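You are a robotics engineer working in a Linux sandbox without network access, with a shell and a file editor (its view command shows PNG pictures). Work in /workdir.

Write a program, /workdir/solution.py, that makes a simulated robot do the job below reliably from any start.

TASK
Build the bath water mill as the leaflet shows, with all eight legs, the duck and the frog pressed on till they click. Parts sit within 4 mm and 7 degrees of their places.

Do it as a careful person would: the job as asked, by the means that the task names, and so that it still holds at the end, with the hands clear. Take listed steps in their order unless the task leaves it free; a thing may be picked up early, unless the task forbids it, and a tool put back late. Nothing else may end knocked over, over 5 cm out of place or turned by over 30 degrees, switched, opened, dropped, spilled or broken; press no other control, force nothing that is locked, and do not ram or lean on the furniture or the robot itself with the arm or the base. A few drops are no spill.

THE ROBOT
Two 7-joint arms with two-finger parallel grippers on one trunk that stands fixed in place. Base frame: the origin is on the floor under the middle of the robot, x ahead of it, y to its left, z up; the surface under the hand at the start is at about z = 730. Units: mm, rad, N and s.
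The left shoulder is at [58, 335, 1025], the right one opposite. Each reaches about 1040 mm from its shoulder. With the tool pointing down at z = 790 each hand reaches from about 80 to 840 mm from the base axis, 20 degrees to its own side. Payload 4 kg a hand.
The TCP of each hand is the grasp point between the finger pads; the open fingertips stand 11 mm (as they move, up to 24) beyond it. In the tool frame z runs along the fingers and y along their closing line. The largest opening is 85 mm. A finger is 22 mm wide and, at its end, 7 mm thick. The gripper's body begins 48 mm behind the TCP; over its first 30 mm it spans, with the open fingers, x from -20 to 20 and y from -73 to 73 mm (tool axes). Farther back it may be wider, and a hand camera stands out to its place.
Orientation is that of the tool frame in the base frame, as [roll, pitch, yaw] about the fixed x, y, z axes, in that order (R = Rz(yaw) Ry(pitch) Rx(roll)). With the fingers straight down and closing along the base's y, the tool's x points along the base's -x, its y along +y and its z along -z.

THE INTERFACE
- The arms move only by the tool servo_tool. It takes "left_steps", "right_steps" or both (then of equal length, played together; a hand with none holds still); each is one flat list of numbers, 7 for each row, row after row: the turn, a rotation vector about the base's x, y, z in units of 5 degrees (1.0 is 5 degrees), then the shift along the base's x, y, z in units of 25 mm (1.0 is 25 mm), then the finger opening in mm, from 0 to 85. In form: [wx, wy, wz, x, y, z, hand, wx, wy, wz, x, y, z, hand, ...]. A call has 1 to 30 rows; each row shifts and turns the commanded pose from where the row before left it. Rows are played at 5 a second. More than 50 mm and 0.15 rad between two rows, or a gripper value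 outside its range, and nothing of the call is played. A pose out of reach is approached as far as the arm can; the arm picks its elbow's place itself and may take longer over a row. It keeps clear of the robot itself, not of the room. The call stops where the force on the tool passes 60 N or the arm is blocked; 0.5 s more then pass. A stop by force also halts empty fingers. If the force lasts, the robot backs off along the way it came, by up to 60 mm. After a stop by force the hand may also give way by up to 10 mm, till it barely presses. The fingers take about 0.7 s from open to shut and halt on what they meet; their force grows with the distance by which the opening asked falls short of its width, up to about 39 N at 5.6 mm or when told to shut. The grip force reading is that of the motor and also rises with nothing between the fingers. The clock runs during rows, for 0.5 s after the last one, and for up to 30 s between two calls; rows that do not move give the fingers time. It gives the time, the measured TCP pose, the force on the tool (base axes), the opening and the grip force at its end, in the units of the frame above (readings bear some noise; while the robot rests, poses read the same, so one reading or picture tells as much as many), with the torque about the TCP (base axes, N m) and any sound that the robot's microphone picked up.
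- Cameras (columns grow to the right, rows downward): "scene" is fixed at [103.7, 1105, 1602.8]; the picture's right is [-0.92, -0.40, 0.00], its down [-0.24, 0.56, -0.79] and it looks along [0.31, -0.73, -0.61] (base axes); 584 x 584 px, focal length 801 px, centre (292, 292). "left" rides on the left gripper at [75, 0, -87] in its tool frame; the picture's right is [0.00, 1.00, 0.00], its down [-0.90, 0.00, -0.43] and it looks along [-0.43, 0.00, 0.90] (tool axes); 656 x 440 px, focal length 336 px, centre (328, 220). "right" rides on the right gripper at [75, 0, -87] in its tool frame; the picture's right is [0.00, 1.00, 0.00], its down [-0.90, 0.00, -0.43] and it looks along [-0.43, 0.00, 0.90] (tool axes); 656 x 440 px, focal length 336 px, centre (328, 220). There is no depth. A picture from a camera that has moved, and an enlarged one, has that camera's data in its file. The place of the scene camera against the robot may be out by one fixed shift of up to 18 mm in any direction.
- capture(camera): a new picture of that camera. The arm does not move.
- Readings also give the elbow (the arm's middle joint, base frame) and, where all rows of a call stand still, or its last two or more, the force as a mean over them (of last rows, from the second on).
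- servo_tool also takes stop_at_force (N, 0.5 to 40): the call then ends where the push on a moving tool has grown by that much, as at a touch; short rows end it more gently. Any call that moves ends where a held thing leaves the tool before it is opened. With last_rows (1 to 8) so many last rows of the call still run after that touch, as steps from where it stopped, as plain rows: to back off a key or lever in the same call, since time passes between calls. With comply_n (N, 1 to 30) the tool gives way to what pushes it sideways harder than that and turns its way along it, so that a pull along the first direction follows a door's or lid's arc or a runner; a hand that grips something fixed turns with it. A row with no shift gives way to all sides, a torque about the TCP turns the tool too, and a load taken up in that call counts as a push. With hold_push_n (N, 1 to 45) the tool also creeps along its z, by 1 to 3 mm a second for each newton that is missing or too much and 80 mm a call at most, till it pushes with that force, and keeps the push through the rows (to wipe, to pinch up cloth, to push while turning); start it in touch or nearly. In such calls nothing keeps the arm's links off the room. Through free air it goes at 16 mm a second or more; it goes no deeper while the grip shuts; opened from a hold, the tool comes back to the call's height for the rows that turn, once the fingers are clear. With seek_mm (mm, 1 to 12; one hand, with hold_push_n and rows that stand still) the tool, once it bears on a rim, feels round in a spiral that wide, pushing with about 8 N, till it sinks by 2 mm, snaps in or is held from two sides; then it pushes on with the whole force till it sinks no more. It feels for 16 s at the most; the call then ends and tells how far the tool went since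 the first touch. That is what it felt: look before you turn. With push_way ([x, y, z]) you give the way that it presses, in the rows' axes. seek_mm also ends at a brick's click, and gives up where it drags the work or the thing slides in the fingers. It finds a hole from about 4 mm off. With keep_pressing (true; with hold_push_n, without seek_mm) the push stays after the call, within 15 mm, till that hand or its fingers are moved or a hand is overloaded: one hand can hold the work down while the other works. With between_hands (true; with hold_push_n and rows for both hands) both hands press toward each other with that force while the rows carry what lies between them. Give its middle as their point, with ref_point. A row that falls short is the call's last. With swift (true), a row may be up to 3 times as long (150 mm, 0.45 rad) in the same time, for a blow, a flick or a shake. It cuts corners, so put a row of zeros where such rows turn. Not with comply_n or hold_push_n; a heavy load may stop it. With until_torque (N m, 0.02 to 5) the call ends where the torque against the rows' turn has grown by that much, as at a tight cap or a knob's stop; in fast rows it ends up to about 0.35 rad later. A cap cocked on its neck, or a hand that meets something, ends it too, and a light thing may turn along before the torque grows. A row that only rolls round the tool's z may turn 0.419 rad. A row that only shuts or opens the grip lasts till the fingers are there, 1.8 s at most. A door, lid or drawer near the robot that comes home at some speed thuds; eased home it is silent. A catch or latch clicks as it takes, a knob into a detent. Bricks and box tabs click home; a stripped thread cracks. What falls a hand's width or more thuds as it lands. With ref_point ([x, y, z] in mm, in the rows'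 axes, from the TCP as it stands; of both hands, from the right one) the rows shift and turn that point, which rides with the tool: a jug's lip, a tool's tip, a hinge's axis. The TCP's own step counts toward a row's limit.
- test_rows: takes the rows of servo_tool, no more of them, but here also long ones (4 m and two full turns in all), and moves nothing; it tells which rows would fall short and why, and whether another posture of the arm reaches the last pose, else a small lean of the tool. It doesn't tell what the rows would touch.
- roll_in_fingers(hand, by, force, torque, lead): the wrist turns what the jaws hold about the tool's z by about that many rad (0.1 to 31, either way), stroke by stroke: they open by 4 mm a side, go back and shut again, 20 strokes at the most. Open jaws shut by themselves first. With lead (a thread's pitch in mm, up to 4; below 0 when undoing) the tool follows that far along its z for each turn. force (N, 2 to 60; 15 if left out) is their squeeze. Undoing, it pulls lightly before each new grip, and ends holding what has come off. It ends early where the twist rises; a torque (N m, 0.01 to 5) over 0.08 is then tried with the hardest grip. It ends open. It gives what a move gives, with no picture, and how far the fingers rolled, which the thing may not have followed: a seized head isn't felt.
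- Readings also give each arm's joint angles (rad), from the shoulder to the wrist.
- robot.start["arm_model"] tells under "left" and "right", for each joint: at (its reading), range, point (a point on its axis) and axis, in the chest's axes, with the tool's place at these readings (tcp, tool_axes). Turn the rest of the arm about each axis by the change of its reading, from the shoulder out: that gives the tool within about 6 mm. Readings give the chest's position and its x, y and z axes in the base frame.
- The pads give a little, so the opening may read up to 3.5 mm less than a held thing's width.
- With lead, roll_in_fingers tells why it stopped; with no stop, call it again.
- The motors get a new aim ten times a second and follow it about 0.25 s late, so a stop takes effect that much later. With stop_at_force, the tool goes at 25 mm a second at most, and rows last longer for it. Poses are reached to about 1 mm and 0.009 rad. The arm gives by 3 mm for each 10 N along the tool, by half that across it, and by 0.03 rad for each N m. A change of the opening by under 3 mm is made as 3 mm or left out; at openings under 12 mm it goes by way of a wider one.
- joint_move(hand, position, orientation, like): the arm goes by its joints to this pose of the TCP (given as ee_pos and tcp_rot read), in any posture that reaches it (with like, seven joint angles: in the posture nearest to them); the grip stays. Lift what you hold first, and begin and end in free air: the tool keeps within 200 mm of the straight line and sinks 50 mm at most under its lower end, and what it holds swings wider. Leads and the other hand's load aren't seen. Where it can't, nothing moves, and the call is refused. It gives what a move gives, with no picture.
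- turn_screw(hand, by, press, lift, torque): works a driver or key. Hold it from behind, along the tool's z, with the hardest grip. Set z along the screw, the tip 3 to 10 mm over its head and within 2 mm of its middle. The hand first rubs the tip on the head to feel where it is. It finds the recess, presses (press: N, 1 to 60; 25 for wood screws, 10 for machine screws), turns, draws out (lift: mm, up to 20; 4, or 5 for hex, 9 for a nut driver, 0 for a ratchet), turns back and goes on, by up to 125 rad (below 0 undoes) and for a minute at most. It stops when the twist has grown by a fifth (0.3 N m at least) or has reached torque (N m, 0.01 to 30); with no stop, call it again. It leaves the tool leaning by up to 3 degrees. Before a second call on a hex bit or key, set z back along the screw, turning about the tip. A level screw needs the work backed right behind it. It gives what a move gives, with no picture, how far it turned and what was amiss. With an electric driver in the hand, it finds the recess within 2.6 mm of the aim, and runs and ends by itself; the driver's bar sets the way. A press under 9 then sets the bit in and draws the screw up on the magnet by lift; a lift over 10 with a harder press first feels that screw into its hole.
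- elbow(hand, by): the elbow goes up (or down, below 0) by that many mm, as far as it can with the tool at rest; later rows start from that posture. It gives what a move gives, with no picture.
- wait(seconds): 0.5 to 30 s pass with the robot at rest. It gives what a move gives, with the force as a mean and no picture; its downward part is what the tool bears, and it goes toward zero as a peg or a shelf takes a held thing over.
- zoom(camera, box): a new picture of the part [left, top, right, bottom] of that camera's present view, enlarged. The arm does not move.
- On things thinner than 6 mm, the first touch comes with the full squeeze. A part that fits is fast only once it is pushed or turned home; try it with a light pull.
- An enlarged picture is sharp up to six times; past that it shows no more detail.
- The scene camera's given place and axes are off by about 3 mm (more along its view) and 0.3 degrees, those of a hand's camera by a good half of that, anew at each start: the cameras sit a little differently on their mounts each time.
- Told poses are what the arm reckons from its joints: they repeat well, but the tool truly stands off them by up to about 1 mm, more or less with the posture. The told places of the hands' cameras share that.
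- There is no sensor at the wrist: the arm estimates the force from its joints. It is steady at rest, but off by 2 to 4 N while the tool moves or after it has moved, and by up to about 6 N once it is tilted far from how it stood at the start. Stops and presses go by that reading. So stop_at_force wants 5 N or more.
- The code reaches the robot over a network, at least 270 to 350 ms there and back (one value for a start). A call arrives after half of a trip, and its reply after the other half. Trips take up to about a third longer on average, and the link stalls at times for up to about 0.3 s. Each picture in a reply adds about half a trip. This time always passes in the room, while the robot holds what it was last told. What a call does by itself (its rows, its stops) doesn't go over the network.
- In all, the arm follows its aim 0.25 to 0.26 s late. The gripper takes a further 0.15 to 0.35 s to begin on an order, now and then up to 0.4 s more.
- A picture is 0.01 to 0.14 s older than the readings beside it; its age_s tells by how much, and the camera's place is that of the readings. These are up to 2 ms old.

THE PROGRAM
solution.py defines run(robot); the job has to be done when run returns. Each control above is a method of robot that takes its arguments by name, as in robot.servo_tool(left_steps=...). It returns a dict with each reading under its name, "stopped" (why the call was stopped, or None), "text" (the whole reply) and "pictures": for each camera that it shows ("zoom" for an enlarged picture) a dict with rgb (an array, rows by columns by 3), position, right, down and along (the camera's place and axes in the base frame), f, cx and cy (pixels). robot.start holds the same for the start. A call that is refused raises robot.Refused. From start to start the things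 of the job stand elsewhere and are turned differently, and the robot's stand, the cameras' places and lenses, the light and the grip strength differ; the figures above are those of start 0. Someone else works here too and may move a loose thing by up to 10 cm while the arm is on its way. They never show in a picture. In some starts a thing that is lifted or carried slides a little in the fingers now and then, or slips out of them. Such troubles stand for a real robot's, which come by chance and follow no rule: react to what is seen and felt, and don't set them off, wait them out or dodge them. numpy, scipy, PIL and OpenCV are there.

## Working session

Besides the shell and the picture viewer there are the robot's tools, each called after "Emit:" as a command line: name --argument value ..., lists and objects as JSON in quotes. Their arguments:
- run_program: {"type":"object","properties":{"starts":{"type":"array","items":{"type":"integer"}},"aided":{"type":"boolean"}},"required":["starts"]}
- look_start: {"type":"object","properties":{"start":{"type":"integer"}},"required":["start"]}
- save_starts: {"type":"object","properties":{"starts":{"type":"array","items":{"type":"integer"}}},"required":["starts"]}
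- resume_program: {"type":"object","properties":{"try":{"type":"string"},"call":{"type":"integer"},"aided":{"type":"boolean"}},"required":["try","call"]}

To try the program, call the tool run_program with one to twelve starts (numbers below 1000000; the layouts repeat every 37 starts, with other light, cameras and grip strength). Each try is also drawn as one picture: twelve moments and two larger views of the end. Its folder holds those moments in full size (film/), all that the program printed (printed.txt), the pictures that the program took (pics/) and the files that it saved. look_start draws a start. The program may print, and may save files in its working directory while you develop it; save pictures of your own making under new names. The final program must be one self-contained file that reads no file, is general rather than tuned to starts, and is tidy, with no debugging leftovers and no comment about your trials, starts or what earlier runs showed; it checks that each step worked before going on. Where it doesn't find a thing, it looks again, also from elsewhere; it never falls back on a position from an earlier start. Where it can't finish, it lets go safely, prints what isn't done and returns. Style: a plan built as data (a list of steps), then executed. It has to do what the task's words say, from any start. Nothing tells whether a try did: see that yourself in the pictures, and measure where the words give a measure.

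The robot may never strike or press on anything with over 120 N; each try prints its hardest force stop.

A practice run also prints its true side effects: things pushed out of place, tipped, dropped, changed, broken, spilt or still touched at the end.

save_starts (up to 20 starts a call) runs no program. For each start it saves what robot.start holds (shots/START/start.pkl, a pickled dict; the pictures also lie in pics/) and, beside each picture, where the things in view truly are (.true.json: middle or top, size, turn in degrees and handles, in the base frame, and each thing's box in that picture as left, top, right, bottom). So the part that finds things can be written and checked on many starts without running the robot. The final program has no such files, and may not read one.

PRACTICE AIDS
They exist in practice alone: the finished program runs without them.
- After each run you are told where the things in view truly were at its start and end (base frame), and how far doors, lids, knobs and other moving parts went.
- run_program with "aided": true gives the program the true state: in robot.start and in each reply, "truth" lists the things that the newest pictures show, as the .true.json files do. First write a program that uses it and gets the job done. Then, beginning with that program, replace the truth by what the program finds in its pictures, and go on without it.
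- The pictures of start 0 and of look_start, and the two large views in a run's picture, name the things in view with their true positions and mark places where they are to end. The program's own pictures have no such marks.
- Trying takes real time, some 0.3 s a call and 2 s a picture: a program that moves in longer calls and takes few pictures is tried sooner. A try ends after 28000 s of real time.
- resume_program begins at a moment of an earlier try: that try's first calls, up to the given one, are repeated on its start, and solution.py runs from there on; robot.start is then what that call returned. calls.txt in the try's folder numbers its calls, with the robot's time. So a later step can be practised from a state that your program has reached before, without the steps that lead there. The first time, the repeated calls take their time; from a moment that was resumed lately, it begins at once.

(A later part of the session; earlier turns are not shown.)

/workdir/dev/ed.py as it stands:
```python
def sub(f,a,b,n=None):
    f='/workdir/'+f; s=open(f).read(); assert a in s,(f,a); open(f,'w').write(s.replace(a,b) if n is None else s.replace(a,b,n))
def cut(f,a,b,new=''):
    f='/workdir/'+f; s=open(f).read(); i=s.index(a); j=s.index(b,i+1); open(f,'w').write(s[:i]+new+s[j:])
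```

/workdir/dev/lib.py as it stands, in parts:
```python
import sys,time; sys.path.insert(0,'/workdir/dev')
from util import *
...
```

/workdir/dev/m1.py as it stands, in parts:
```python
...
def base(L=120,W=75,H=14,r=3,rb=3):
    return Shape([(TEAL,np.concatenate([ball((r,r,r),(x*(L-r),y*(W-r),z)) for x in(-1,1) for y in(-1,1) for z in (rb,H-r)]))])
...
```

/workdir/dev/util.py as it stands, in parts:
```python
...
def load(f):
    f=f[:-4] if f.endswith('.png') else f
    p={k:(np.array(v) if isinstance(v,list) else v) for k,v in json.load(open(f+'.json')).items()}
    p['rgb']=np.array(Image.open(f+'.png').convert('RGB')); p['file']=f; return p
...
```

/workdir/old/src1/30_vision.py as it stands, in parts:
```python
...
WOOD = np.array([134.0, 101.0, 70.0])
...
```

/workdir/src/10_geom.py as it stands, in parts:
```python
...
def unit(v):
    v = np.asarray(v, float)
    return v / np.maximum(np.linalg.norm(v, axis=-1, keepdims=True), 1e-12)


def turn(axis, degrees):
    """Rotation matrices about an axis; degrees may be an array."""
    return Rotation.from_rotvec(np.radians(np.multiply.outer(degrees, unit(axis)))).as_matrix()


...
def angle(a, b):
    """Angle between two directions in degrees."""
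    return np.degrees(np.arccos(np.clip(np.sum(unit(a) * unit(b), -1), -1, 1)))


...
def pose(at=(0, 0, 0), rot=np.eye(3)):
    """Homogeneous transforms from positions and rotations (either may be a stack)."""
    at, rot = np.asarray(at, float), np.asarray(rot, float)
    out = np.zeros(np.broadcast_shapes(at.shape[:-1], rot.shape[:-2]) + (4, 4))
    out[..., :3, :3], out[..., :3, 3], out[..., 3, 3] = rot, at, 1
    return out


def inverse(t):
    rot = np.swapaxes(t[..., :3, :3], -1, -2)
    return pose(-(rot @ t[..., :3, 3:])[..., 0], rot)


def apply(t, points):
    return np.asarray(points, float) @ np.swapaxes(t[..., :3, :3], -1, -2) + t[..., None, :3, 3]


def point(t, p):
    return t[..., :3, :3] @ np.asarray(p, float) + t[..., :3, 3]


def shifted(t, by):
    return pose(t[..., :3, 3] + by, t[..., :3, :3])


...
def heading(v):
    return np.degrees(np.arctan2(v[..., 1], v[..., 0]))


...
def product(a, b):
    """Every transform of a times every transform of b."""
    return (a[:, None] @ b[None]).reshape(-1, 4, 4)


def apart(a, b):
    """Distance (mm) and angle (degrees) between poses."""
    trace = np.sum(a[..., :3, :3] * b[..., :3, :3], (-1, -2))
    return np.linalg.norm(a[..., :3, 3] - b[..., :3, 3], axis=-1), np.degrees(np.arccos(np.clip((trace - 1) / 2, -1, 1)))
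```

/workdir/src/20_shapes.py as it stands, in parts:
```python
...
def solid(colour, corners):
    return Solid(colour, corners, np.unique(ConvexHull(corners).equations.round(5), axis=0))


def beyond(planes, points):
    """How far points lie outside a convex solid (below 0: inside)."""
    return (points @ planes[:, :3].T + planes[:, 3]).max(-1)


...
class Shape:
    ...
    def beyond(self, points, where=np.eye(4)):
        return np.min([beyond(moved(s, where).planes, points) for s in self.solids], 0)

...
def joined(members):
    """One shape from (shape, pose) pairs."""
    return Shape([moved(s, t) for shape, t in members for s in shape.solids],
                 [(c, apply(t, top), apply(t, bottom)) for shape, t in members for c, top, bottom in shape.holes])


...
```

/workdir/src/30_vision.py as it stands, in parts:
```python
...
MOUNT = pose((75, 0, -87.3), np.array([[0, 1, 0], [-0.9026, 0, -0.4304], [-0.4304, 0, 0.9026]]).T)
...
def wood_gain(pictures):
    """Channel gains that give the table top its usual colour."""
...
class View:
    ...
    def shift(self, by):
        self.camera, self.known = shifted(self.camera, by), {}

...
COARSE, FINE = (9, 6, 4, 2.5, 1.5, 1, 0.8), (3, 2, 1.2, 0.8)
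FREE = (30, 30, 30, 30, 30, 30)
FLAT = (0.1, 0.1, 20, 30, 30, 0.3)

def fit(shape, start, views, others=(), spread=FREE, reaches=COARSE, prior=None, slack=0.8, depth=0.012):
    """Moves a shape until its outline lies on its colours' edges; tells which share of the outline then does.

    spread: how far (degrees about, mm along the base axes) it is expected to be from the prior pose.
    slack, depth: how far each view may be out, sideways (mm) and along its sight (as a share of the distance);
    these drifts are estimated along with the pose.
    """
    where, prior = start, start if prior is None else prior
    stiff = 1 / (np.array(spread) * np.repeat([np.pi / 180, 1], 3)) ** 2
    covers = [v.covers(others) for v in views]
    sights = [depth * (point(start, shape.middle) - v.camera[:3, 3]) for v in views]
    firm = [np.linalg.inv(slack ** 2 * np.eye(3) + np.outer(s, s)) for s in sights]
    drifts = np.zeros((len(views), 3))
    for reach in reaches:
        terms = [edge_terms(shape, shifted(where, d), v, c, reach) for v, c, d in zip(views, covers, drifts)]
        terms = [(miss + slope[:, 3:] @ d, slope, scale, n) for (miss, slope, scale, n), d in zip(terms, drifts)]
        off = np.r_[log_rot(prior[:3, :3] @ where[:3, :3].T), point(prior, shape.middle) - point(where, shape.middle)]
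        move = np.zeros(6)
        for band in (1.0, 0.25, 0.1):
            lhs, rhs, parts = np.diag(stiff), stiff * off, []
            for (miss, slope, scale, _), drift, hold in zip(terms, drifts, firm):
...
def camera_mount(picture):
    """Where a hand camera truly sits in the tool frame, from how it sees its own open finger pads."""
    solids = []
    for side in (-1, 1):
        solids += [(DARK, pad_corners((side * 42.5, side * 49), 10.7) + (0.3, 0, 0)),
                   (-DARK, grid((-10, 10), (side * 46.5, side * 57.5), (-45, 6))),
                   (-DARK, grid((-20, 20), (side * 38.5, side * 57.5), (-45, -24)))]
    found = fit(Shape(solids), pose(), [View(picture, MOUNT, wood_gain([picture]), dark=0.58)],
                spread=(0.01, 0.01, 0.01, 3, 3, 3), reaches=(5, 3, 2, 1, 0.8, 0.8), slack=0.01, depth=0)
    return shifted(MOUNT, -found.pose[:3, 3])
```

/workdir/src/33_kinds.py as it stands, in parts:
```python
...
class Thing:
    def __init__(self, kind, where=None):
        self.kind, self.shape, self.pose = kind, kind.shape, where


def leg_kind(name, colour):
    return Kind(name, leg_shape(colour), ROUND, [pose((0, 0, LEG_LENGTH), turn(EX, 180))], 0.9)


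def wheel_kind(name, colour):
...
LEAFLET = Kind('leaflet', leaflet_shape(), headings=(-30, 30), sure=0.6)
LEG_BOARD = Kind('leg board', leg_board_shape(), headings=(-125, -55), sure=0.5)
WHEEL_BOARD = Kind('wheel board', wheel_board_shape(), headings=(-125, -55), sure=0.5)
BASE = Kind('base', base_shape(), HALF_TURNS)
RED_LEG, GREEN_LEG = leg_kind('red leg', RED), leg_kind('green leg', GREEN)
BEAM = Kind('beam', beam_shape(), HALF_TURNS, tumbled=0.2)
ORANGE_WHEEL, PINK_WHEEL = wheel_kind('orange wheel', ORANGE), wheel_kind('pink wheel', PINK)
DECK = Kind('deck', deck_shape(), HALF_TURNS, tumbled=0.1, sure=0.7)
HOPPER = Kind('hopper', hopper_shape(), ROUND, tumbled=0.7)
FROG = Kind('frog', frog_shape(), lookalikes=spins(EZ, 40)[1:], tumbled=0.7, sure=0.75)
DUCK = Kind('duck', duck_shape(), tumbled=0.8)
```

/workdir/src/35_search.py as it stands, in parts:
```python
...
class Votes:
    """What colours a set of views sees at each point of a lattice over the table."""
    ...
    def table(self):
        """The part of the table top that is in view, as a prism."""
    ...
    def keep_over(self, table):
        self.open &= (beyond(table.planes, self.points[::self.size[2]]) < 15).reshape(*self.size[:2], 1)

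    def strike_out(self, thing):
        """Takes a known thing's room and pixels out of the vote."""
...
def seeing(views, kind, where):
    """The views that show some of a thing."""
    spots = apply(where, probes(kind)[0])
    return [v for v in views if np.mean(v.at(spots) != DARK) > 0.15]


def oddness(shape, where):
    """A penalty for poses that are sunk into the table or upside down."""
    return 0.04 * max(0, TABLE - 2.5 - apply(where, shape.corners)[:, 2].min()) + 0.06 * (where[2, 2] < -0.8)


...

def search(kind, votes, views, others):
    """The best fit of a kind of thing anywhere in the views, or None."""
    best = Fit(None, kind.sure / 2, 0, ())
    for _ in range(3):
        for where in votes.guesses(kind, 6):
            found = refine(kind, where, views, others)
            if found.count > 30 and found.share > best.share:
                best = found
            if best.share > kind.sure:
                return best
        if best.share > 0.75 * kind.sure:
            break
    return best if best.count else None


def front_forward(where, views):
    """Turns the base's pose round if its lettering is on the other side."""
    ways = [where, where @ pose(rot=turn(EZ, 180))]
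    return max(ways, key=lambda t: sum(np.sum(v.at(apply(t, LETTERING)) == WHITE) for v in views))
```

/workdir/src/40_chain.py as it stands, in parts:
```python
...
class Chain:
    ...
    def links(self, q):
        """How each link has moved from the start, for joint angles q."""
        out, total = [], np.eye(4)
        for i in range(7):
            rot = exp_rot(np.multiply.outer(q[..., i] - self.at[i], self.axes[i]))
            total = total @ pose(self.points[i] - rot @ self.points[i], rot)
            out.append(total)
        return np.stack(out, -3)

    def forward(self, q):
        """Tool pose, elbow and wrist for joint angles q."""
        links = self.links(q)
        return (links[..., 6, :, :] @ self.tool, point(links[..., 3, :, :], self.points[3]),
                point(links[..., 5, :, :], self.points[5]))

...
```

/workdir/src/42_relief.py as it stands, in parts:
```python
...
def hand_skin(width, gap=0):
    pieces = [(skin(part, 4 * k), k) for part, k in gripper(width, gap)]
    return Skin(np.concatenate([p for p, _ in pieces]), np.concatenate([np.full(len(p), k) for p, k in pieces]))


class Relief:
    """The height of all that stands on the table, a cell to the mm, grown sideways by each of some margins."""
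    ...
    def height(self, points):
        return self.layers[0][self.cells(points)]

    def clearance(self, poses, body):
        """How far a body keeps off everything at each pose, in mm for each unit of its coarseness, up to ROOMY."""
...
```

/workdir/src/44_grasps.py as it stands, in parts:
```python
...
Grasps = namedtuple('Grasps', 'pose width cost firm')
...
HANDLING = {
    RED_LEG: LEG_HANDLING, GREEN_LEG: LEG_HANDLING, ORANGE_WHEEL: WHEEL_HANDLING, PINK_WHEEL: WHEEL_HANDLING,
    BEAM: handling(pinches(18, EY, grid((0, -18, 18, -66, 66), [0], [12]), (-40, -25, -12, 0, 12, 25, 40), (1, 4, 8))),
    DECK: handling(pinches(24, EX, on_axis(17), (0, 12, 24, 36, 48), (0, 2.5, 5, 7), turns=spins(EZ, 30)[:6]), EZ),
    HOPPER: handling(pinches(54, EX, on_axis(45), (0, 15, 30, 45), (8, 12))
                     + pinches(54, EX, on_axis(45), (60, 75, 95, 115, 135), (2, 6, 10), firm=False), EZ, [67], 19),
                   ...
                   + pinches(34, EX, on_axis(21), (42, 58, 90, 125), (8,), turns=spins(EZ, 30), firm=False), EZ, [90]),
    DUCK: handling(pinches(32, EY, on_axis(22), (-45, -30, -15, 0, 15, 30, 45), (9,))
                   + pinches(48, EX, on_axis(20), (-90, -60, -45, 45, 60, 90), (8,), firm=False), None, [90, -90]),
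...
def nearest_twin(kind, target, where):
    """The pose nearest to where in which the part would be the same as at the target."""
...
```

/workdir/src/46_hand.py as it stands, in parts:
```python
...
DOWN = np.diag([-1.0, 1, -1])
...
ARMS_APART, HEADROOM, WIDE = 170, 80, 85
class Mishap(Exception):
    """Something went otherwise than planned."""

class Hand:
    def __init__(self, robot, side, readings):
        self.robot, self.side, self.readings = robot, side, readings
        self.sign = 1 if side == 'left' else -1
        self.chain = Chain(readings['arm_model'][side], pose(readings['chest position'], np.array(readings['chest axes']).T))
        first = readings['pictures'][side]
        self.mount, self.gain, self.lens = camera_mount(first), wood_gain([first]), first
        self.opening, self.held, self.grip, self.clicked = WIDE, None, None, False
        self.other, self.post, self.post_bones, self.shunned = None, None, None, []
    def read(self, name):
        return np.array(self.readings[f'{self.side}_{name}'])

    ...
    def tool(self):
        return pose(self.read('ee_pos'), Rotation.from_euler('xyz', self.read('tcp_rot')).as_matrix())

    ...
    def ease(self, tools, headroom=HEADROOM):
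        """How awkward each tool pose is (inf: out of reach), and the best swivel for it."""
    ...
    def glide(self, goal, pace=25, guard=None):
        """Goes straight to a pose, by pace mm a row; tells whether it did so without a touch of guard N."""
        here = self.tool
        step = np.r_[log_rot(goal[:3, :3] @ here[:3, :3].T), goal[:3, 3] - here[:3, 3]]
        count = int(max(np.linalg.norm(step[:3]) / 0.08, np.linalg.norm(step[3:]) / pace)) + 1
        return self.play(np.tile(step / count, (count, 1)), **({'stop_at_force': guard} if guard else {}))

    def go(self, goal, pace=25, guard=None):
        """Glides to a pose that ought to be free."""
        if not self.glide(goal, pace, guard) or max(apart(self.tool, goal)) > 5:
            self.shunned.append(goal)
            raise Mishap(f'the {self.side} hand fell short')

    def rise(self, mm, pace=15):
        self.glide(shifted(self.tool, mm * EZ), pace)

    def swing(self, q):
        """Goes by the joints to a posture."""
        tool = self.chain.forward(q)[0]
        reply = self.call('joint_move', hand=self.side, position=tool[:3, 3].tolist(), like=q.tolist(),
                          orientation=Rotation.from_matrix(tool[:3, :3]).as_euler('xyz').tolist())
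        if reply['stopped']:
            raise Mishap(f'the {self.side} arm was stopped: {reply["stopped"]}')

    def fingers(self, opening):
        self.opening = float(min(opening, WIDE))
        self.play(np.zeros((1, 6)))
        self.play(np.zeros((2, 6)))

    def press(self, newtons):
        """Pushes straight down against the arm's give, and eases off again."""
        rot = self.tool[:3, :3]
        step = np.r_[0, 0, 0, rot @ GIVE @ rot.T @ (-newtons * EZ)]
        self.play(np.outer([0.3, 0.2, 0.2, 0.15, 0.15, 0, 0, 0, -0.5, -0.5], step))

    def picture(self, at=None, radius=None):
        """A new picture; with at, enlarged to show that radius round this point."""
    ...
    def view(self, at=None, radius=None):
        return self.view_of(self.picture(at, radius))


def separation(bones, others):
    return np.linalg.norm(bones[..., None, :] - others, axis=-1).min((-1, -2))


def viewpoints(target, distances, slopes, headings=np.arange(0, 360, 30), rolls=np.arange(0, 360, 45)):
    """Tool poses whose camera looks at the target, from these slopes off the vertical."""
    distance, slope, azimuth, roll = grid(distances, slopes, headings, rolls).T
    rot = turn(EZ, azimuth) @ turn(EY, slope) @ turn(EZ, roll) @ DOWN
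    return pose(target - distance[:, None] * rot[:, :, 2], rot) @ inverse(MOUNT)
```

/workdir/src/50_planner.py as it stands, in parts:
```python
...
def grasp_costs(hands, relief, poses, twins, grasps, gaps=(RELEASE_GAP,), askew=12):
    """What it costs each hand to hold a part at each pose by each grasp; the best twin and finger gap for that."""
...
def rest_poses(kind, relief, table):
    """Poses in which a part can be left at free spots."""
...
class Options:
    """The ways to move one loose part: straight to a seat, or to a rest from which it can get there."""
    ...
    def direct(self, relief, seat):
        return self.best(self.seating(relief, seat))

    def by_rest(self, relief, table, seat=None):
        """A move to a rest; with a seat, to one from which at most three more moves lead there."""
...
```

```bash
cd /workdir; python - <<'E'
import sys; sys.path.insert(0,'dev')
from ed import *
sub('src/30_vision.py','prior=None, slack=0.8, depth=0.012)','prior=None, slack=0.002, depth=0.012)')
sub('src/30_vision.py','sideways (mm) and along its sight (as a share of the distance);','sideways and along its sight, as shares of its distance;')
sub('src/30_vision.py','''    sights = [depth * (point(start, shape.middle) - v.camera[:3, 3]) for v in views]
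    firm = [np.linalg.inv(slack ** 2 * np.eye(3) + np.outer(s, s)) for s in sights]
''','''    sights = [point(start, shape.middle) - v.camera[:3, 3] for v in views]
    firm = [np.linalg.inv(slack ** 2 * (s @ s) * np.eye(3) + depth ** 2 * np.outer(s, s)) for s in sights]
''')
sub('src/30_vision.py','slack=0.01, depth=0)','slack=1e-4, depth=0)')
cut('src/35_search.py','def oddness','def search','''def oddness(shape, where, others):
    """A penalty for poses that are sunk into the table or into other things, or upside down."""
    corners, middle = apply(where, shape.corners), point(where, shape.middle)
    sunk = [TABLE - corners[:, 2].min()]
    sunk += [-t.shape.beyond(corners, t.pose).min() for t in others if shape.reach < 40
             and t.shape.colour != TAN and np.linalg.norm(point(t.pose, t.shape.middle) - middle) < shape.reach + t.shape.reach]
    return 0.04 * max(0, max(sunk) - 2.5) + 0.06 * (where[2, 2] < -0.8)


def refine(kind, where, views, others, reaches=COARSE):
    """The best outline fit near a pose, also trying the ways round that look much the same."""
    views = seeing(views, kind, where)
    spread = FREE if kind.tumbled else FLAT
    fits = [fit(kind.shape, where, views, others, spread, reaches)]
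    if fits[0].share > 0.25:
        fits += [fit(kind.shape, fits[0].pose @ t, views, others, spread, COARSE[1:]) for t in kind.lookalikes]
    fits = [f._replace(share=f.share - oddness(kind.shape, f.pose, others)) for f in fits]
    return max(fits, key=lambda f: f.share * (f.count + 1) ** 0.3)


''')
sub('src/33_kinds.py','''        self.kind, self.shape, self.pose = kind, kind.shape, where
''','''        self.kind, self.shape, self.pose = kind, kind.shape, where
        self.step = None  # the step of the plan that has put it on the mill

    @property
    def middle(self):
        return point(self.pose, self.shape.middle)
''')
sub('src/35_search.py','np.linalg.norm(point(t.pose, t.shape.middle) - middle)','np.linalg.norm(t.middle - middle)')
E
cat > src/60_bench.py <<'E'
# ---------------------------------------------------------------- the table as the robot knows it

CONTENTS = [LEAFLET, BASE, LEG_BOARD, WHEEL_BOARD, DECK, ORANGE_WHEEL, PINK_WHEEL, BEAM, BEAM, HOPPER, HOPPER, DUCK,
            *[RED_LEG] * 4, *[GREEN_LEG] * 4, FROG]
SURVEY_HEIGHT, HOVERS = 995, np.array([0, 25, 50, 80, 120, 170, 230])


class Bench:
    """Keeps track of all things, looks at them, and moves the hands through free air."""

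    def __init__(self, robot):
        readings = dict(robot.start)
        self.hands = [Hand(robot, side, readings) for side in ('left', 'right')]
        self.hands[0].other, self.hands[1].other = self.hands[1], self.hands[0]
        self.things = [Thing(kind) for kind in CONTENTS]
        self.base, self.table, self.surveys = self.things[CONTENTS.index(BASE)], None, 0

    def known(self, *without):
        return [t for t in self.things if t.pose is not None and t not in without]

    def loose(self):
        return [t for t in self.known() if t.kind in HANDLING and t.step is None]

    def built(self):
        return [self.base] + [t for t in self.things if t.step is not None]

    def relief(self, *without):
        return Relief(self.known(*without, *(hand.held for hand in self.hands)))

    def put_mill(self, where):
        change = where @ inverse(self.base.pose)
        for thing in self.built():
            thing.pose = change @ thing.pose
        self.base.pose = where

    # -- moving

    def route(self, hand, goal):
        """The lowest way up, across by the joints and down to a pose: (mm up, postures across), or None."""
        cost, swivel = hand.ease(goal[None], 0)
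        relief, body, q = self.relief(), hand.body, hand.read('joint angles')
        starts, room, _ = hand.chain.postures(shifted(hand.tool, np.outer(HOVERS, EZ)))
        nearest = np.abs(starts - q).sum(-1).argmin(1)
        starts = [(HOVERS[i], starts[i, k] if i else q) for i, k in enumerate(nearest) if room[i, k] > 0.03 or not i]
        ends, room, _ = hand.chain.postures(shifted(goal, np.outer(HOVERS, EZ)))
        ends = [(h, end) for h, end, r in zip(HOVERS, ends[:, swivel[0]], room[:, swivel[0]]) if r > 0.05]
        for (up, start), (_, end) in sorted(itertools.product(starts, ends), key=lambda p: p[0][0] + p[1][0]):
            path = np.linspace(start, end, int(np.abs(end - start).max() / 0.05) + 2)
            tools, elbows, _ = hand.chain.forward(path)
            bones = hand.chain.bones(tools, elbows)
            if (separation(bones, hand.other.bones).min() > ARMS_APART - 20 and bones[:, 6:, 0].min() > 130
                    and relief.clearance(shifted(tools, -15 * EZ), body).min() > 4):
                return up, path
        return None

    def travel(self, hand, goal, guard=None):
        """Takes a hand to a pose, from above."""
        found = self.route(hand, goal)
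        if found is None:
            self.follow(hand, self.route(hand, pose((430, 280 * hand.sign, 1080), DOWN)), goal)
            found = self.route(hand, goal)
        self.follow(hand, found, goal)
        hand.go(goal, guard=guard)

    def follow(self, hand, found, goal):
        try:
            if found is None:
                raise Mishap(f'no free way for the {hand.side} hand')
            if found[0]:
                hand.rise(found[0], 25)
            path = found[1]
            for q in np.linspace(path[0], path[-1], int(np.abs(path[-1] - path[0])[:6].max() / 0.9) + 2)[1:]:
                hand.swing(q)
        except Mishap:
            hand.shunned.append(goal)
            raise

    def choose_posts(self):
        """Each hand's post is off to its side, from where its camera sees the mill."""
        for hand in self.hands:
            tools = viewpoints(self.base.middle + 70 * EZ, (480, 560, 640), (52, 60), hand.sign * np.arange(85, 126, 10), (0,))
            outward = hand.sign * tools[:, 1, 3]
            hand.other.post, kept = None, hand.other.post
            cost, swivel = hand.ease(tools, 0)
            hand.other.post = kept
            cost += np.abs(outward - 430) / 60 + 9 * (self.relief().clearance(shifted(tools, -60 * EZ), hand_skin(WIDE)) < 4)
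            k = cost.argmin()
            hand.post = tools[k]
            hand.post_bones = hand.chain.bones(tools[k], hand.chain.postures(tools[k:k + 1])[2][0, swivel[k]])

    def park(self, hand):
        if max(apart(hand.tool, hand.post)) > 8:
            self.travel(hand, hand.post)
        if hand.held is None and hand.opening < WIDE:
            hand.fingers(WIDE)

    # -- looking

    def overview(self):
        """Pictures from a lattice of places high over the table, a little elsewhere each time."""
        free = [hand for hand in self.hands if hand.held is None]
        dx, dy = [(0, 0), (-50, 70), (40, -60)][self.surveys % 3]
        columns = (450, 150) if len(free) == 2 else (400, 140, -80)
        places = [(x, y) for k, x in enumerate((310, 460, 610)) for y in (columns if k % 2 == 0 else columns[::-1])]
        views = []
        for hand in self.hands:
            if self.surveys:
                self.park(hand)
            else:
                hand.go(pose((450, 450 * hand.sign, SURVEY_HEIGHT + 20), DOWN), 45)
        for hand in free:
            pictures = []
            for x, y in places:
                goal = pose((x + dx, (y + dy) * hand.sign, SURVEY_HEIGHT), DOWN)
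                if self.surveys and not pictures:
                    self.travel(hand, goal)
                hand.glide(goal, 45)
                pictures.append(hand.picture())
            if self.surveys:
                self.park(hand)
            else:
                hand.gain = wood_gain(pictures)
                hand.glide(pose((450, 450 * hand.sign, SURVEY_HEIGHT + 20), DOWN), 45)
            views += map(hand.view_of, pictures)
        self.surveys += 1
        return views

    def take_stock(self, views):
        """Finds again what was known, and searches for the rest."""
        votes = Votes(views, 92 + max([t.middle[2] - TABLE for t in self.built()[1:]], default=0))
        self.table = self.table or votes.table()
        votes.keep_over(self.table)
        held = [hand.held for hand in self.hands]
        for thing in self.things:
            if thing.step is None and thing not in held:
                self.locate(thing, views, votes)
            if thing.pose is not None:
                votes.strike_out(thing)
        for thing in self.loose():
            if thing not in held:
                thing.pose = refine(thing.kind, thing.pose, views, self.known(thing), COARSE[2:]).pose

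    def locate(self, thing, views, votes):
        kind, found = thing.kind, None
        others = self.known(thing) if thing is not self.base else self.known(*self.built())
        if thing.pose is not None:
            found = refine(kind, thing.pose, views, self.known(thing))
            if found.count < 30 or (kind not in HANDLING and thing is not self.base):
                return
        if found is None or found.share < 0.7 * kind.sure:
            again = search(kind, votes, views, others)
            found = again if found is None or found.share < kind.sure / 2 or (again and again.share > found.share) else found
        if thing is self.base and thing.pose is not None:
            if found:
                self.put_mill(front_forward(found.pose, views))
        else:
            thing.pose = found and (front_forward(found.pose, views) if thing is self.base else found.pose)

    def survey(self):
        """Looks over the whole table, again from elsewhere while something is missing."""
        for _ in range(3):
            self.take_stock(self.overview())
            if self.base.pose is None:
                self.surveys = 0
                continue
            self.choose_posts()
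            if all(t.pose is not None for t in self.things if t.kind in HANDLING):
                return

    def inspect(self, hand, thing):
        """Looks closely at a loose thing and its neighbours from two sides."""
        self.park(hand.other)
        middle, relief, views = thing.middle, self.relief(), []
        tools = viewpoints(middle, [190 + thing.shape.reach], (18, 32))
        sights = unit((tools @ MOUNT)[:, :3, 3] - middle)
        rays = middle + sights[:, None] * np.arange(20, 200, 6)[:, None]
        hidden = (self.relief(thing).height(rays) > rays[..., 2]).any(1)
        cost, swivel = hand.ease(tools, 0)
        cost += 4 * hidden + np.where(relief.clearance(shifted(tools, -25 * EZ), hand_skin(WIDE)) > 4, 0, np.inf)
        postures = hand.chain.postures(tools)[0][np.arange(len(tools)), swivel]
        for _ in range(2):
            k = np.argmin(cost + 0.6 * np.abs(postures - hand.read('joint angles')).max(1))
            self.travel(hand, tools[k])
            if hand.opening < WIDE:
                hand.fingers(WIDE)
            views.append(hand.view(middle, thing.shape.reach + 35))
            cost += 9 * (angle(sights, sights[k]) < 34)
        near = sorted((t for t in self.loose() if np.linalg.norm(t.middle - middle) < thing.shape.reach + 35),
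                      key=lambda t: t is thing)
        for each in near:
            found = refine(each.kind, each.pose, views, self.known(each))
            if found.share > 0.6 * each.kind.sure and found.count > 40:
                each.pose = found.pose
            elif each is thing:
                thing.pose = None
                raise Mishap(f'the {thing.kind.name} is not where it was')

    def watch(self, hand):
        """The mill as both cameras see it now. The other hand's view is brought into line with this hand's."""
        mill = self.built()
        middle = self.base.middle + (max(t.middle[2] for t in mill) - TABLE + 25) / 2 * EZ
        views = [hand.view(), hand.other.view(middle, 135)]
        rigid = [t for t in mill if t.step is None or t.step.clicks]
        shape = joined([(t.shape, inverse(self.base.pose) @ t.pose) for t in rigid])
        start = shifted(self.base.pose, (TABLE - self.base.pose[2, 3]) * EZ)
        found = fit(shape, start, views, self.known(*rigid), FLAT, slack=0.005)
        if found.share < 0.45:
            raise Lost('the mill is not where it was')
        views[1].shift(found.drifts[0] - found.drifts[1])
        self.put_mill(shifted(found.pose, found.drifts[0]))
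        return views


E
cat > src/70_job.py <<'E'
# ---------------------------------------------------------------- the job

Step = namedtuple('Step', 'number kind seat clicks')


def steps(number, kind, places, height, clicks=False, facing=0):
    return [Step(number, kind, pose((x, y, height), turn(EZ, facing)), clicks) for x, y in places]


POSTS = [(x, y + CENTRE_LINE) for x, y in CORNERS]
BEAM_LEVEL = BASE_TOP + LEG_LENGTH
DECK_LEVEL = BEAM_LEVEL + BEAM_HEIGHT + LEG_LENGTH
PLAN = [  # the leaflet's steps, with each part's seat in the frame of the base
    *steps(2, RED_LEG, POSTS, BASE_TOP, clicks=True),
    *steps(3, BEAM, [(0, CENTRE_LINE + y) for y in (-BEAM_GAP, BEAM_GAP)], BEAM_LEVEL),
    *steps(4, ORANGE_WHEEL, [(-NOTCH, CENTRE_LINE)], BEAM_LEVEL + AXLE_SEAT),
    *steps(4, PINK_WHEEL, [(NOTCH, CENTRE_LINE)], BEAM_LEVEL + AXLE_SEAT),
    *steps(5, GREEN_LEG, POSTS, BEAM_LEVEL + BEAM_HEIGHT, clicks=True),
    *steps(6, DECK, [(0, CENTRE_LINE)], DECK_LEVEL),
    *steps(7, HOPPER, [(x, CENTRE_LINE) for x in (-HOPPER_HOLE, HOPPER_HOLE)], DECK_LEVEL + DECK_THICKNESS - HOPPER_STEM),
    *steps(8, FROG, [FROG_STUD], BASE_TOP, clicks=True, facing=-90),
    *steps(8, DUCK, [(0, CENTRE_LINE)], DECK_LEVEL + PEDESTAL, clicks=True, facing=-90),
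]


E
python - <<'E'
import sys; sys.path.insert(0,'/workdir/dev')
from ed import *
sub('src/46_hand.py','''class Hand:''','''class Lost(Mishap):
    """Things are not where they were."""


class Hand:''')
E
cat > dev/p1.py <<'E'
from lib import *
class FR:
    def __init__(s,n): s.start=pickle.load(open(f'/workdir/shots/{n}/start.pkl','rb'))
def truth(n):
    for f in glob.glob(f'/workdir/shots/{n}/pics/*.true.json'):
        for t in json.load(open(f))['things']: yield t
def bench(n,world=True):
    b=Bench(FR(n))
    if world:
        w,tab=pickle.load(open(f'/workdir/tmp/world{n}.pkl','rb')); b.table=solid(WOOD,tab)
        for name,T in w: next(t for t in b.things if t.kind.name==name and t.pose is None).pose=T
    else:
        t=next(t for t in truth(n) if 'base' in t['name']); b.base.pose=pose((*t['centre'][:2],730),turn(EZ,t['yaw']))
    b.choose_posts(); return b
if __name__=='__main__':
  for n in range(27):
    try: b=bench(n,False)
    except StopIteration: print(n,'nobase'); continue
    line=[]
    for st in PLAN:
        th=next(t for t in b.things if t.kind is st.kind and t.pose is None); seat=b.base.pose@st.seat
        if st.number>2 or 1:
            H=HANDLING[st.kind].grasps; c=np.where(H.firm,grasp_costs(b.hands,b.relief(),seat[None],st.kind.twins,H)[0],np.inf)
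            line.append(f'{st.kind.name[0]}{c.min():.1f}')
        th.pose=seat; th.step=st
    print(n,b.base.pose[:2,3],int(heading(b.base.pose[:3,0])),' '.join(line),[h.post[:3,3].round() for h in b.hands] if n<3 else '')
E
time python dev/p1.py
```

```text
0 [593. 100.] -157 r0.0 r0.1 r0.0 r0.0 b0.0 b0.0 o0.0 p0.0 g0.0 g0.1 g0.0 g0.0 d0.0 h0.1 h0.0 f0.4 dinf [array([ 472.,  434., 1091.]), array([ 504., -350., 1079.])]
1 [550. -61.] 172 r0.0 r0.0 r0.0 r0.0 b0.0 b0.0 o0.0 p0.0 g0.1 g0.0 g0.0 g0.0 d0.0 h0.0 h0.0 f0.3 dinf [array([ 560.,  398., 1079.]), array([ 413., -426., 1039.])]
2 [595.  42.] 7 r0.0 r0.0 r0.1 r0.0 b0.0 b0.0 o0.0 p0.0 g0.0 g0.0 g0.1 g0.1 d0.0 h0.0 h0.1 f0.3 dinf [array([ 599.,  432., 1039.]), array([ 429., -386., 1079.])]
3 [523.  73.] -88 r0.0 r0.0 r0.0 r0.0 b0.0 b0.0 o0.0 p0.0 g0.0 g0.0 g0.0 g0.0 d0.0 h0.0 h0.0 f0.3 dinf 
4 [519.  27.] 175 r0.0 r0.0 r0.0 r0.0 b0.0 b0.0 o0.0 p0.0 g0.0 g0.0 g0.0 g0.0 d0.0 h0.1 h0.0 f0.3 dinf 
5 [451. -32.] -146 r0.0 r0.0 r0.0 r0.0 b0.0 b0.0 o0.0 p0.0 g0.0 g0.0 g0.0 g0.0 d0.0 h0.0 h0.0 f0.3 dinf 
6 [578.  -9.] -95 r0.0 r0.0 r0.0 r0.0 b0.0 b0.0 o0.0 p0.0 g0.0 g0.0 g0.0 g0.0 d0.1 h0.1 h0.0 f0.3 dinf 
7 [444. -86.] 87 r0.0 r0.0 r0.0 r0.0 b0.0 b0.0 o0.0 p0.0 g0.0 g0.0 g0.0 g0.0 d0.0 h0.0 h0.0 f0.3 dinf 
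8 [678.  91.] -33 r0.0 r0.0 r0.1 r0.2 b0.1 b0.1 o0.0 p0.1 g0.0 g0.0 g0.3 g0.3 d0.1 h0.1 h0.2 f0.5 dinf 
9 [521.  80.] -95 r0.0 r0.0 r0.0 r0.0 b0.0 b0.0 o0.0 p0.0 g0.0 g0.0 g0.0 g0.0 d0.0 h0.0 h0.0 f0.3 dinf 
10 [472.  23.] 33 r0.0 r0.0 r0.0 r0.0 b0.0 b0.0 o0.0 p0.0 g0.0 g0.0 g0.0 g0.0 d0.0 h0.0 h0.0 f0.3 dinf 
11 [621.  94.] -174 r0.1 r0.1 r0.0 r0.0 b0.0 b0.0 o0.1 p0.0 g0.1 g0.1 g0.0 g0.0 d0.1 h0.1 h0.0 f0.3 dinf 
12 [512. -66.] -85 r0.0 r0.0 r0.0 r0.0 b0.0 b0.0 o0.0 p0.0 g0.0 g0.0 g0.0 g0.0 d0.0 h0.0 h0.0 f0.3 dinf 
13 [451. -96.] -9 r0.0 r0.0 r0.0 r0.0 b0.0 b0.0 o0.0 p0.0 g0.0 g0.0 g0.0 g0.0 d0.0 h0.0 h0.0 f0.6 dinf 
14 [545.  91.] -15 r0.0 r0.0 r0.0 r0.0 b0.0 b0.0 o0.0 p0.0 g0.0 g0.0 g0.0 g0.0 d0.0 h0.0 h0.0 f0.3 dinf 
15 [578.   4.] -13 r0.0 r0.0 r0.1 r0.1 b0.0 b0.0 o0.0 p0.0 g0.0 g0.0 g0.1 g0.1 d0.0 h0.0 h0.1 f0.4 dinf 
16 [545. -30.] -12 r0.0 r0.0 r0.0 r0.1 b0.0 b0.0 o0.0 p0.0 g0.0 g0.0 g0.0 g0.1 d0.0 h0.0 h0.1 f0.4 dinf 
17 [482.  37.] 165 r0.0 r0.0 r0.0 r0.0 b0.0 b0.0 o0.0 p0.0 g0.0 g0.0 g0.0 g0.0 d0.0 h0.0 h0.0 f0.3 dinf 
18 [565.  30.] -89 r0.0 r0.0 r0.0 r0.0 b0.0 b0.0 o0.0 p0.0 g0.0 g0.0 g0.0 g0.0 d0.0 h0.0 h0.1 f0.3 dinf 
19 [548. 112.] 7 r0.0 r0.0 r0.0 r0.0 b0.0 b0.0 o0.0 p0.0 g0.0 g0.0 g0.0 g0.0 d0.0 h0.0 h0.0 f0.3 dinf 
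20 [438.  35.] 95 r0.0 r0.0 r0.0 r0.0 b0.0 b0.0 o0.0 p0.0 g0.0 g0.0 g0.0 g0.0 d0.0 h0.0 h0.0 f0.4 dinf 
21 [430. 100.] -5 r0.0 r0.0 r0.0 r0.0 b0.0 b0.0 o0.0 p0.0 g0.0 g0.0 g0.0 g0.0 d0.0 h0.0 h0.0 f0.3 dinf 
22 [526.  96.] -154 r0.0 r0.0 r0.0 r0.0 b0.0 b0.0 o0.0 p0.0 g0.0 g0.0 g0.0 g0.0 d0.0 h0.0 h0.0 f0.5 dinf 
23 [460. -25.] -82 r0.0 r0.0 r0.0 r0.0 b0.0 b0.0 o0.0 p0.0 g0.0 g0.0 g0.0 g0.0 d0.0 h0.0 h0.0 f0.3 dinf 
24 [555. -81.] -4 r0.0 r0.0 r0.0 r0.1 b0.0 b0.0 o0.0 p0.0 g0.0 g0.0 g0.0 g0.1 d0.0 h0.0 h0.1 f0.4 dinf 
25 [572.   8.] 166 r0.1 r0.0 r0.0 r0.0 b0.0 b0.0 o0.0 p0.0 g0.1 g0.1 g0.0 g0.0 d0.0 h0.1 h0.0 f0.3 dinf 
26 [649. -66.] -160 r0.1 r0.1 r0.0 r0.0 b0.0 b0.0 o0.1 p0.0 g0.2 g0.2 g0.0 g0.0 d0.1 h0.1 h0.0 f0.3 dinf 
real	1m18.730s
user	1m14.850s
sys	0m4.000s
```

```bash
cd /workdir; python - <<'E'
import sys; sys.path.insert(0,'dev')
from ed import *
sub('src/44_grasps.py','(-45, -30, -15, 0, 15, 30, 45), (9,))','(-45, -30, -15, 0, 15, 30, 45), (3, 5, 9))')
E
cat >> src/70_job.py <<'E'
TRIES, PLACE_MM, PLACE_DEGREES = 14, 2.8, 5
HELD = (8, 8, 8, 4, 4, 4)


class Stuck(Exception):
    """The job cannot go on."""


class Job(Bench):
    """Carries out the plan."""

    def seat(self, step):
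        return self.base.pose @ step.seat

    def error(self, thing, step):
        """How far a part is off its seat, in mm and degrees."""
        return apart(nearest_twin(thing.kind, self.seat(step), thing.pose), thing.pose)

    # -- choosing

    def choose(self, step, among=None):
        """The best next move towards a step, clearing other parts out of the way if need be."""
        relief, seat = self.relief(), self.seat(step)
        parts = among or [t for t in self.loose() if t.kind is step.kind]
        options = [Options(self.hands, relief, t) for t in parts]
        moves = [o.direct(self.relief(o.thing) if self.on_mill(o.thing) else relief, seat) for o in options]
        if min((m.cost for m in moves if m), default=np.inf) > 2 * REGRASP:
            options.sort(key=lambda o: o.picks.min())
            moves += [o.by_rest(self.relief(o.thing), self.table, seat) for o in options[:2]]
        return min(filter(None, moves), key=lambda m: m.cost, default=None)

    def on_mill(self, thing):
        return np.all(np.abs(point(inverse(self.base.pose), thing.middle)[:2]) < (135, 90))

    def clear_away(self, step):
        """A move that takes away the loose part nearest to the step's seat or to one of its parts."""
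        wanted = [t for t in self.loose() if t.kind is step.kind]
        spots = np.concatenate([apply(t.pose, t.shape.corners) for t in wanted] + [self.seat(step)[None, :3, 3]])
        gaps = {t: t.shape.beyond(spots, t.pose).min() for t in self.loose() if t not in wanted}
        for thing in sorted((t for t in gaps if gaps[t] < 70), key=gaps.get):
            move = Options(self.hands, self.relief(), thing).by_rest(self.relief(thing), self.table)
            if move:
                return move
        return None

    def next_move(self, step):
        """A move planned on a close look at the part that it takes."""
        if not any(t.kind is step.kind for t in self.loose()):
            raise Lost(f'no loose {step.kind.name} is known')
        seen = []
        while True:
            move = (seen and self.choose(step, [t for t in seen[-1:] if t.kind is step.kind])) or self.choose(step) or self.clear_away(step)
            if move and move.thing in seen:
                return move
            unseen = [t for t in self.loose() if t.kind is step.kind and t not in seen]
            if not move and not unseen:
                raise Lost(f'no way to take a {step.kind.name}')
            seen.append(move.thing if move else unseen[0])
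            self.inspect(move.hand if move else self.hands[int(seen[-1].middle[1] < 0)], seen[-1])

    # -- handling

    def pick_up(self, move):
        hand, thing = move.hand, move.thing
        self.park(hand.other)
        goal = thing.pose @ move.grasp
        self.travel(hand, shifted(goal, self.headway(goal, WIDE) * EZ))
        found = fit(thing.shape, thing.pose, [hand.view(thing.middle, thing.shape.reach + 15)], self.known(thing),
                    (1.5, 1.5, 1.5, 1.5, 1.5, 0.5), COARSE[1:], slack=0.001)
        if found.count > 40 and found.share < 0.35:
            raise Mishap(f'the {thing.kind.name} has moved')
        thing.pose, goal = found.pose, found.pose @ move.grasp
        hand.fingers(move.width + 2 * move.gap)
        hand.go(shifted(goal, 30 * EZ), guard=10)
        if not hand.glide(goal, 3, guard=7) and apart(hand.tool, goal)[0] > 2.5:
            hand.shunned.append(goal)
            raise Mishap(f'the fingers met something by the {thing.kind.name}')
        hand.fingers(0)
        if not -8 < hand.read('grip_width') - move.width < 6:
            hand.shunned.append(goal)
            hand.fingers(move.width + 2 * move.gap)
            raise Mishap(f'the fingers missed the {thing.kind.name}')
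        hand.held, hand.grip = thing, inverse(move.grasp)
        hand.rise(12, 4)
        hand.rise(40)
        self.measure(hand, [hand.view()])

    def headway(self, tool, opening):
        """How far above a pose the hand, opened that wide, is clear of everything."""
        heights = np.arange(40, 200, 10)
        return heights[np.argmax(self.relief().clearance(shifted(tool, np.outer(heights - 8, EZ)), hand_skin(opening)) > 4)]

    def measure(self, hand, views):
        """Finds how the held part sits in the fingers."""
        thing = hand.held
        found = fit(thing.shape, thing.pose, views, self.known(thing), HELD, COARSE, slack=0.0006)
        if found.share < 0.5:
            again = refine(thing.kind, thing.pose, views, self.known(thing), (14, *COARSE))
            found = again if again.share > found.share + 0.1 else found
        if found.share > 0.35:
            thing.pose, hand.grip = found.pose, inverse(hand.tool) @ found.pose
        return found.share > 0.35

    def holding_pose(self, hand, relief, targets):
        """The best tool pose that has the held part at one of the targets: its index and the pose, or None."""
        grasp = Grasps(inverse(hand.grip)[None], np.round([hand.read('grip_width') + 2]), np.zeros(1), None)
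        cost, twin, _ = grasp_costs([hand], relief, targets, hand.held.kind.twins, grasp, (RELEASE_GAP - 1,), 35)
        k = cost.argmin()
        return targets[k] @ hand.held.kind.twins[twin.flat[k]] @ grasp.pose[0] if np.isfinite(cost.flat[k]) else None

    def let_go(self, hand):
        hand.held, width = None, hand.read('grip_width')
        hand.fingers(width + 2 + 2 * RELEASE_GAP)
        hand.rise(15, 4)
        hand.rise(self.headway(hand.tool, WIDE))
        hand.fingers(WIDE)

    def set_down(self, hand, rest=None):
        """Leaves the held part at a rest; without one, or if that can't be, at any."""
        thing, relief = hand.held, self.relief()
        goal = None if rest is None else self.holding_pose(hand, relief, rest[None])
        if goal is None:
            goal = self.holding_pose(hand, relief, rest_poses(thing.kind, relief, self.table))
        if goal is None:
            raise Stuck(f'no room to put the {thing.kind.name} down')
        rest = goal @ hand.grip
        self.travel(hand, shifted(goal, 30 * EZ), guard=10)
        self.measure(hand, [hand.view()])
        goal = nearest_twin(thing.kind, rest, thing.pose) @ inverse(hand.grip)
        hand.go(shifted(goal, 6 * EZ), guard=8)
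        hand.glide(shifted(goal, -2.5 * EZ), 0.8, guard=5)
        hand.rise(0.1 + 0.2 * np.clip(hand.read('ft_force')[2], 0, 10))
        self.let_go(hand)

    def line_up(self, hand, step, height):
        """Brings the held part to that height straight over its seat, by sight; gives the tool pose that seats it."""
        thing = hand.held
        for _ in range(6):
            if not self.measure(hand, self.watch(hand)):
                raise Mishap(f'the {thing.kind.name} is not to be seen in the fingers')
            target = nearest_twin(thing.kind, self.seat(step), thing.pose)
            miss = apply(shifted(target, height * EZ), thing.shape.corners) - apply(thing.pose, thing.shape.corners)
            goal = target @ inverse(hand.grip)
            if np.abs(miss).max((0,))[:2].max() < 0.6 and np.abs(miss[:, 2]).max() < 1.5:
                break
            hand.go(shifted(goal, height * EZ), 4, guard=8)
        return goal

    def fit_part(self, hand, step):
        """Puts the held part on its seat, and presses it home if it is one that clicks."""
        thing, rise = hand.held, HANDLING[step.kind].rise
        goal = self.holding_pose(hand, self.relief(), self.seat(step)[None])
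        if goal is None:
            raise Mishap(f'the {thing.kind.name} is not held fit for its seat')
        self.travel(hand, shifted(goal, (rise + 14) * EZ), guard=10)
        hand.clicked = False
        for _ in range(3):
            goal = self.line_up(hand, step, rise)
            hand.glide(goal, 1.2, guard=6)
            if hand.tool[2, 3] - goal[2, 3] < 3:
                break
            hand.go(shifted(goal, (rise + 2) * EZ), 4)
        else:
            raise Mishap(f'the {thing.kind.name} does not go onto its seat')
        for newtons in (22, 28, 34) if step.clicks else ():
            if not hand.clicked:
                hand.press(newtons)
        self.let_go(hand)
        self.check(hand, thing, step)

    def check(self, hand, thing, step):
        """Books the part as built if it is seen on its seat."""
        views = self.watch(hand)
        found = fit(thing.shape, thing.pose, views, self.known(thing), HELD, slack=0.0006)
        thing.pose = found.pose
        mm, degrees = self.error(thing, step)
        if found.share < 0.35 or mm > PLACE_MM or degrees > PLACE_DEGREES or (step.clicks and not hand.clicked):
            raise Mishap(f'the {thing.kind.name} is not home')
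        thing.step = step
        if step.clicks:
            thing.pose = self.seat(step)

    def recover(self, lost):
        """Gets the hands free and empty after a mishap."""
        for hand in self.hands:
            if hand.tool[2, 3] < SURVEY_HEIGHT:
                hand.rise(40)
        if lost:
            self.survey()
        for hand in self.hands:
            if hand.held is not None:
                self.park(hand.other)
                self.set_down(hand)

    def carry_out(self, step):
        trouble = None
        for _ in range(TRIES):
            try:
                if trouble:
                    self.recover(isinstance(trouble, Lost) or len(self.known()) < self.count)
                trouble, self.count = None, len(self.known())
                move = self.next_move(step)
                self.pick_up(move)
                if move.rest is None:
                    return self.fit_part(move.hand, step)
                self.set_down(move.hand, move.rest)
            except Mishap as mishap:
                trouble = mishap
                print(f'Step {step.number}: {mishap}.')
        raise Stuck(f'the {step.kind.name} would not go on')

    def ordered(self, plan):
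        """The plan in the leaflet's order; within a step, like parts go to their farthest seats first."""
        groups = itertools.groupby(plan, lambda step: step.kind)
        return [step for _, group in groups for step in sorted(group, key=lambda s: -self.seat(s)[0, 3])]


def run(robot):
    job = Job(robot)
    try:
        job.survey()
        for step in job.ordered(PLAN):
            job.carry_out(step)
    except (Stuck, Mishap) as trouble:
        print(f'Stopped: {trouble}.')
    for hand in job.hands:
        job.park(hand)
E
cat > dev/p2.py <<'E'
from p1 import *
def job(n):
    b=Job(FR(n)); w,tab=pickle.load(open(f'/workdir/tmp/world{n}.pkl','rb')); b.table=solid(WOOD,tab)
    for name,T in w: next(t for t in b.things if t.kind.name==name and t.pose is None).pose=T
    b.choose_posts(); return b
for n in map(int,sys.argv[1:]):
    b=job(n); line=[]; t0=time.time()
    for st in b.ordered(PLAN):
        if not any(t.kind is st.kind for t in b.loose()): line.append('none'); continue
        s=''
        for k in range(8):
            m=b.choose(st)
            if not m: m=b.clear_away(st); s+='C'
            if not m: s+='FAIL'; m=None; break
            tl=angle((m.thing.pose@m.grasp)[:3,2],-EZ)
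            s+=f'{m.hand.side[0]}{m.cost:.1f}/{tl:.0f}'
            if m.rest is None: m.thing.pose=b.seat(st); m.thing.step=st; break
            m.thing.pose=m.rest; s+=f'>({m.rest[0,3]:.0f},{m.rest[1,3]:.0f},{m.rest[2,2]:.0f})'
        line.append(st.kind.name[:2].upper()+':'+s)
    print(n,f'{time.time()-t0:.0f}s',' '.join(line),flush=True)
E
(python dev/p2.py 0 1 2 3 4 > tmp/o1 2>&1 & python dev/p2.py 5 6 7 8 >tmp/o2 2>&1; wait; cat tmp/o1 tmp/o2)
```

```text
0 10s RE:l0.3/14 RE:l1.6/32 RE:l3.4/35 RE:r5.1/66 BE:l0.3/1 BE:l0.3/2 OR:r0.3/0 PI:r0.2/0 GR:l2.4/25 GR:r2.5/55 GR:l2.7/24 GR:l2.8/35 DE:r0.5/10 HO:l1.2/43 HO:r1.2/30 FR:r5.0/42>(440,-40,1)l0.7/30 DU:CFAIL
1 10s RE:r2.0/45 RE:l2.4/36 RE:l2.5/26 RE:l6.6/1>(716,475,0)l2.0/45 BE:l0.3/2 BE:l0.4/3 OR:r0.2/0 PI:r0.0/0 GR:l1.6/45 GR:r2.0/47 GR:l2.1/35 GR:l2.7/25 DE:r0.0/3 HO:r0.2/4 HO:r0.3/11 FR:r2.6/18 DU:r2.1/15
2 19s RE:l1.9/23 RE:l2.7/24 RE:l5.7/0>(635,524,0)l2.0/45 RE:l6.3/12>(435,566,0)l2.1/35 BE:l0.3/2 BE:l0.3/2 OR:r0.2/0 PI:r0.3/0 GR:r2.1/45 GR:r2.1/34 GR:l2.2/35 GR:l2.3/35 DE:r0.5/9 HO:l0.2/0 HO:r0.3/4 FR:r5.4/56>(680,-190,1)r0.6/30 DU:r13.7/10>(680,-165,0)r7.0/45>(680,-190,1)r1.9/15
3 18s RE:r2.2/37 RE:l6.9/15>(324,35,0)l1.7/32 RE:r2.0/45 RE:Cl3.2/0>(350,20,1)l6.2/1>(516,295,0)r2.0/45 BE:l0.2/0 BE:l0.3/1 OR:l0.2/0 PI:r0.2/0 GR:r1.8/34 GR:l2.0/32 GR:l2.8/35 GR:l3.0/36 DE:r0.3/1 HO:l0.0/1 HO:l0.2/3 FR:r0.9/28 DU:r13.0/9>(615,-140,0)l6.6/45>(350,-0,1)l1.6/0
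4 8s RE:l2.1/36 RE:l2.4/26 RE:l3.4/14 RE:l3.2/35 BE:l0.0/1 BE:l0.3/3 OR:r0.2/0 PI:r0.2/0 GR:r2.2/34 GR:r2.3/24 GR:l2.5/35 GR:l3.0/35 DE:r0.0/1 HO:l0.3/4 HO:r0.2/5 FR:r3.8/2>(660,-180,1)l0.8/30 DU:l6.7/40>(530,230,1)l1.4/0
5 10s RE:l2.3/26 RE:r2.4/34 RE:l3.4/55 RE:l4.7/55 BE:l0.2/1 BE:l0.3/2 OR:r0.3/1 PI:r0.2/0 GR:r2.3/35 GR:l2.4/36 GR:r2.6/33 GR:l4.2/25 DE:r0.0/1 HO:l0.3/7 HO:r0.5/19 FR:r5.5/56>(570,-250,1)r0.9/30 DU:r2.7/16
6 8s RE:l0.1/1 RE:r2.1/46 RE:l2.5/31 RE:l2.5/36 BE:l0.3/12 BE:l0.4/4 OR:r0.0/0 PI:r0.0/0 GR:l2.1/35 GR:r2.3/34 GR:l2.7/44 GR:l3.9/25 DE:r0.1/2 HO:l0.3/2 HO:l0.9/34 FR:r1.0/27 none
7 10s RE:r2.2/25 RE:l2.3/37 RE:l2.5/24 RE:l3.1/25 BE:l0.2/1 BE:l0.5/1 OR:r0.0/0 PI:r0.2/1 GR:l1.7/32 GR:r2.4/26 GR:r2.3/45 GR:l6.5/0>(560,130,0)r1.9/35 DE:r0.0/1 HO:r0.3/2 HO:r4.2/11>(518,109,0)l1.0/37 FR:r1.4/24 DU:r1.6/1
8 11s RE:l2.2/35 RE:l2.5/25 RE:l3.1/26 RE:l6.2/4>(464,15,0)r2.1/35 BE:l0.3/12 BE:l0.3/1 OR:l1.0/45 PI:l1.7/60 GR:r2.1/35 GR:l2.7/25 GR:l2.8/25 GR:l3.0/25 DE:r0.7/22 HO:l0.5/18 HO:r0.8/10 FR:r0.9/30 DU:r14.6/10>(477,22,0)r8.1/45>(490,-0,1)l3.2/15
```

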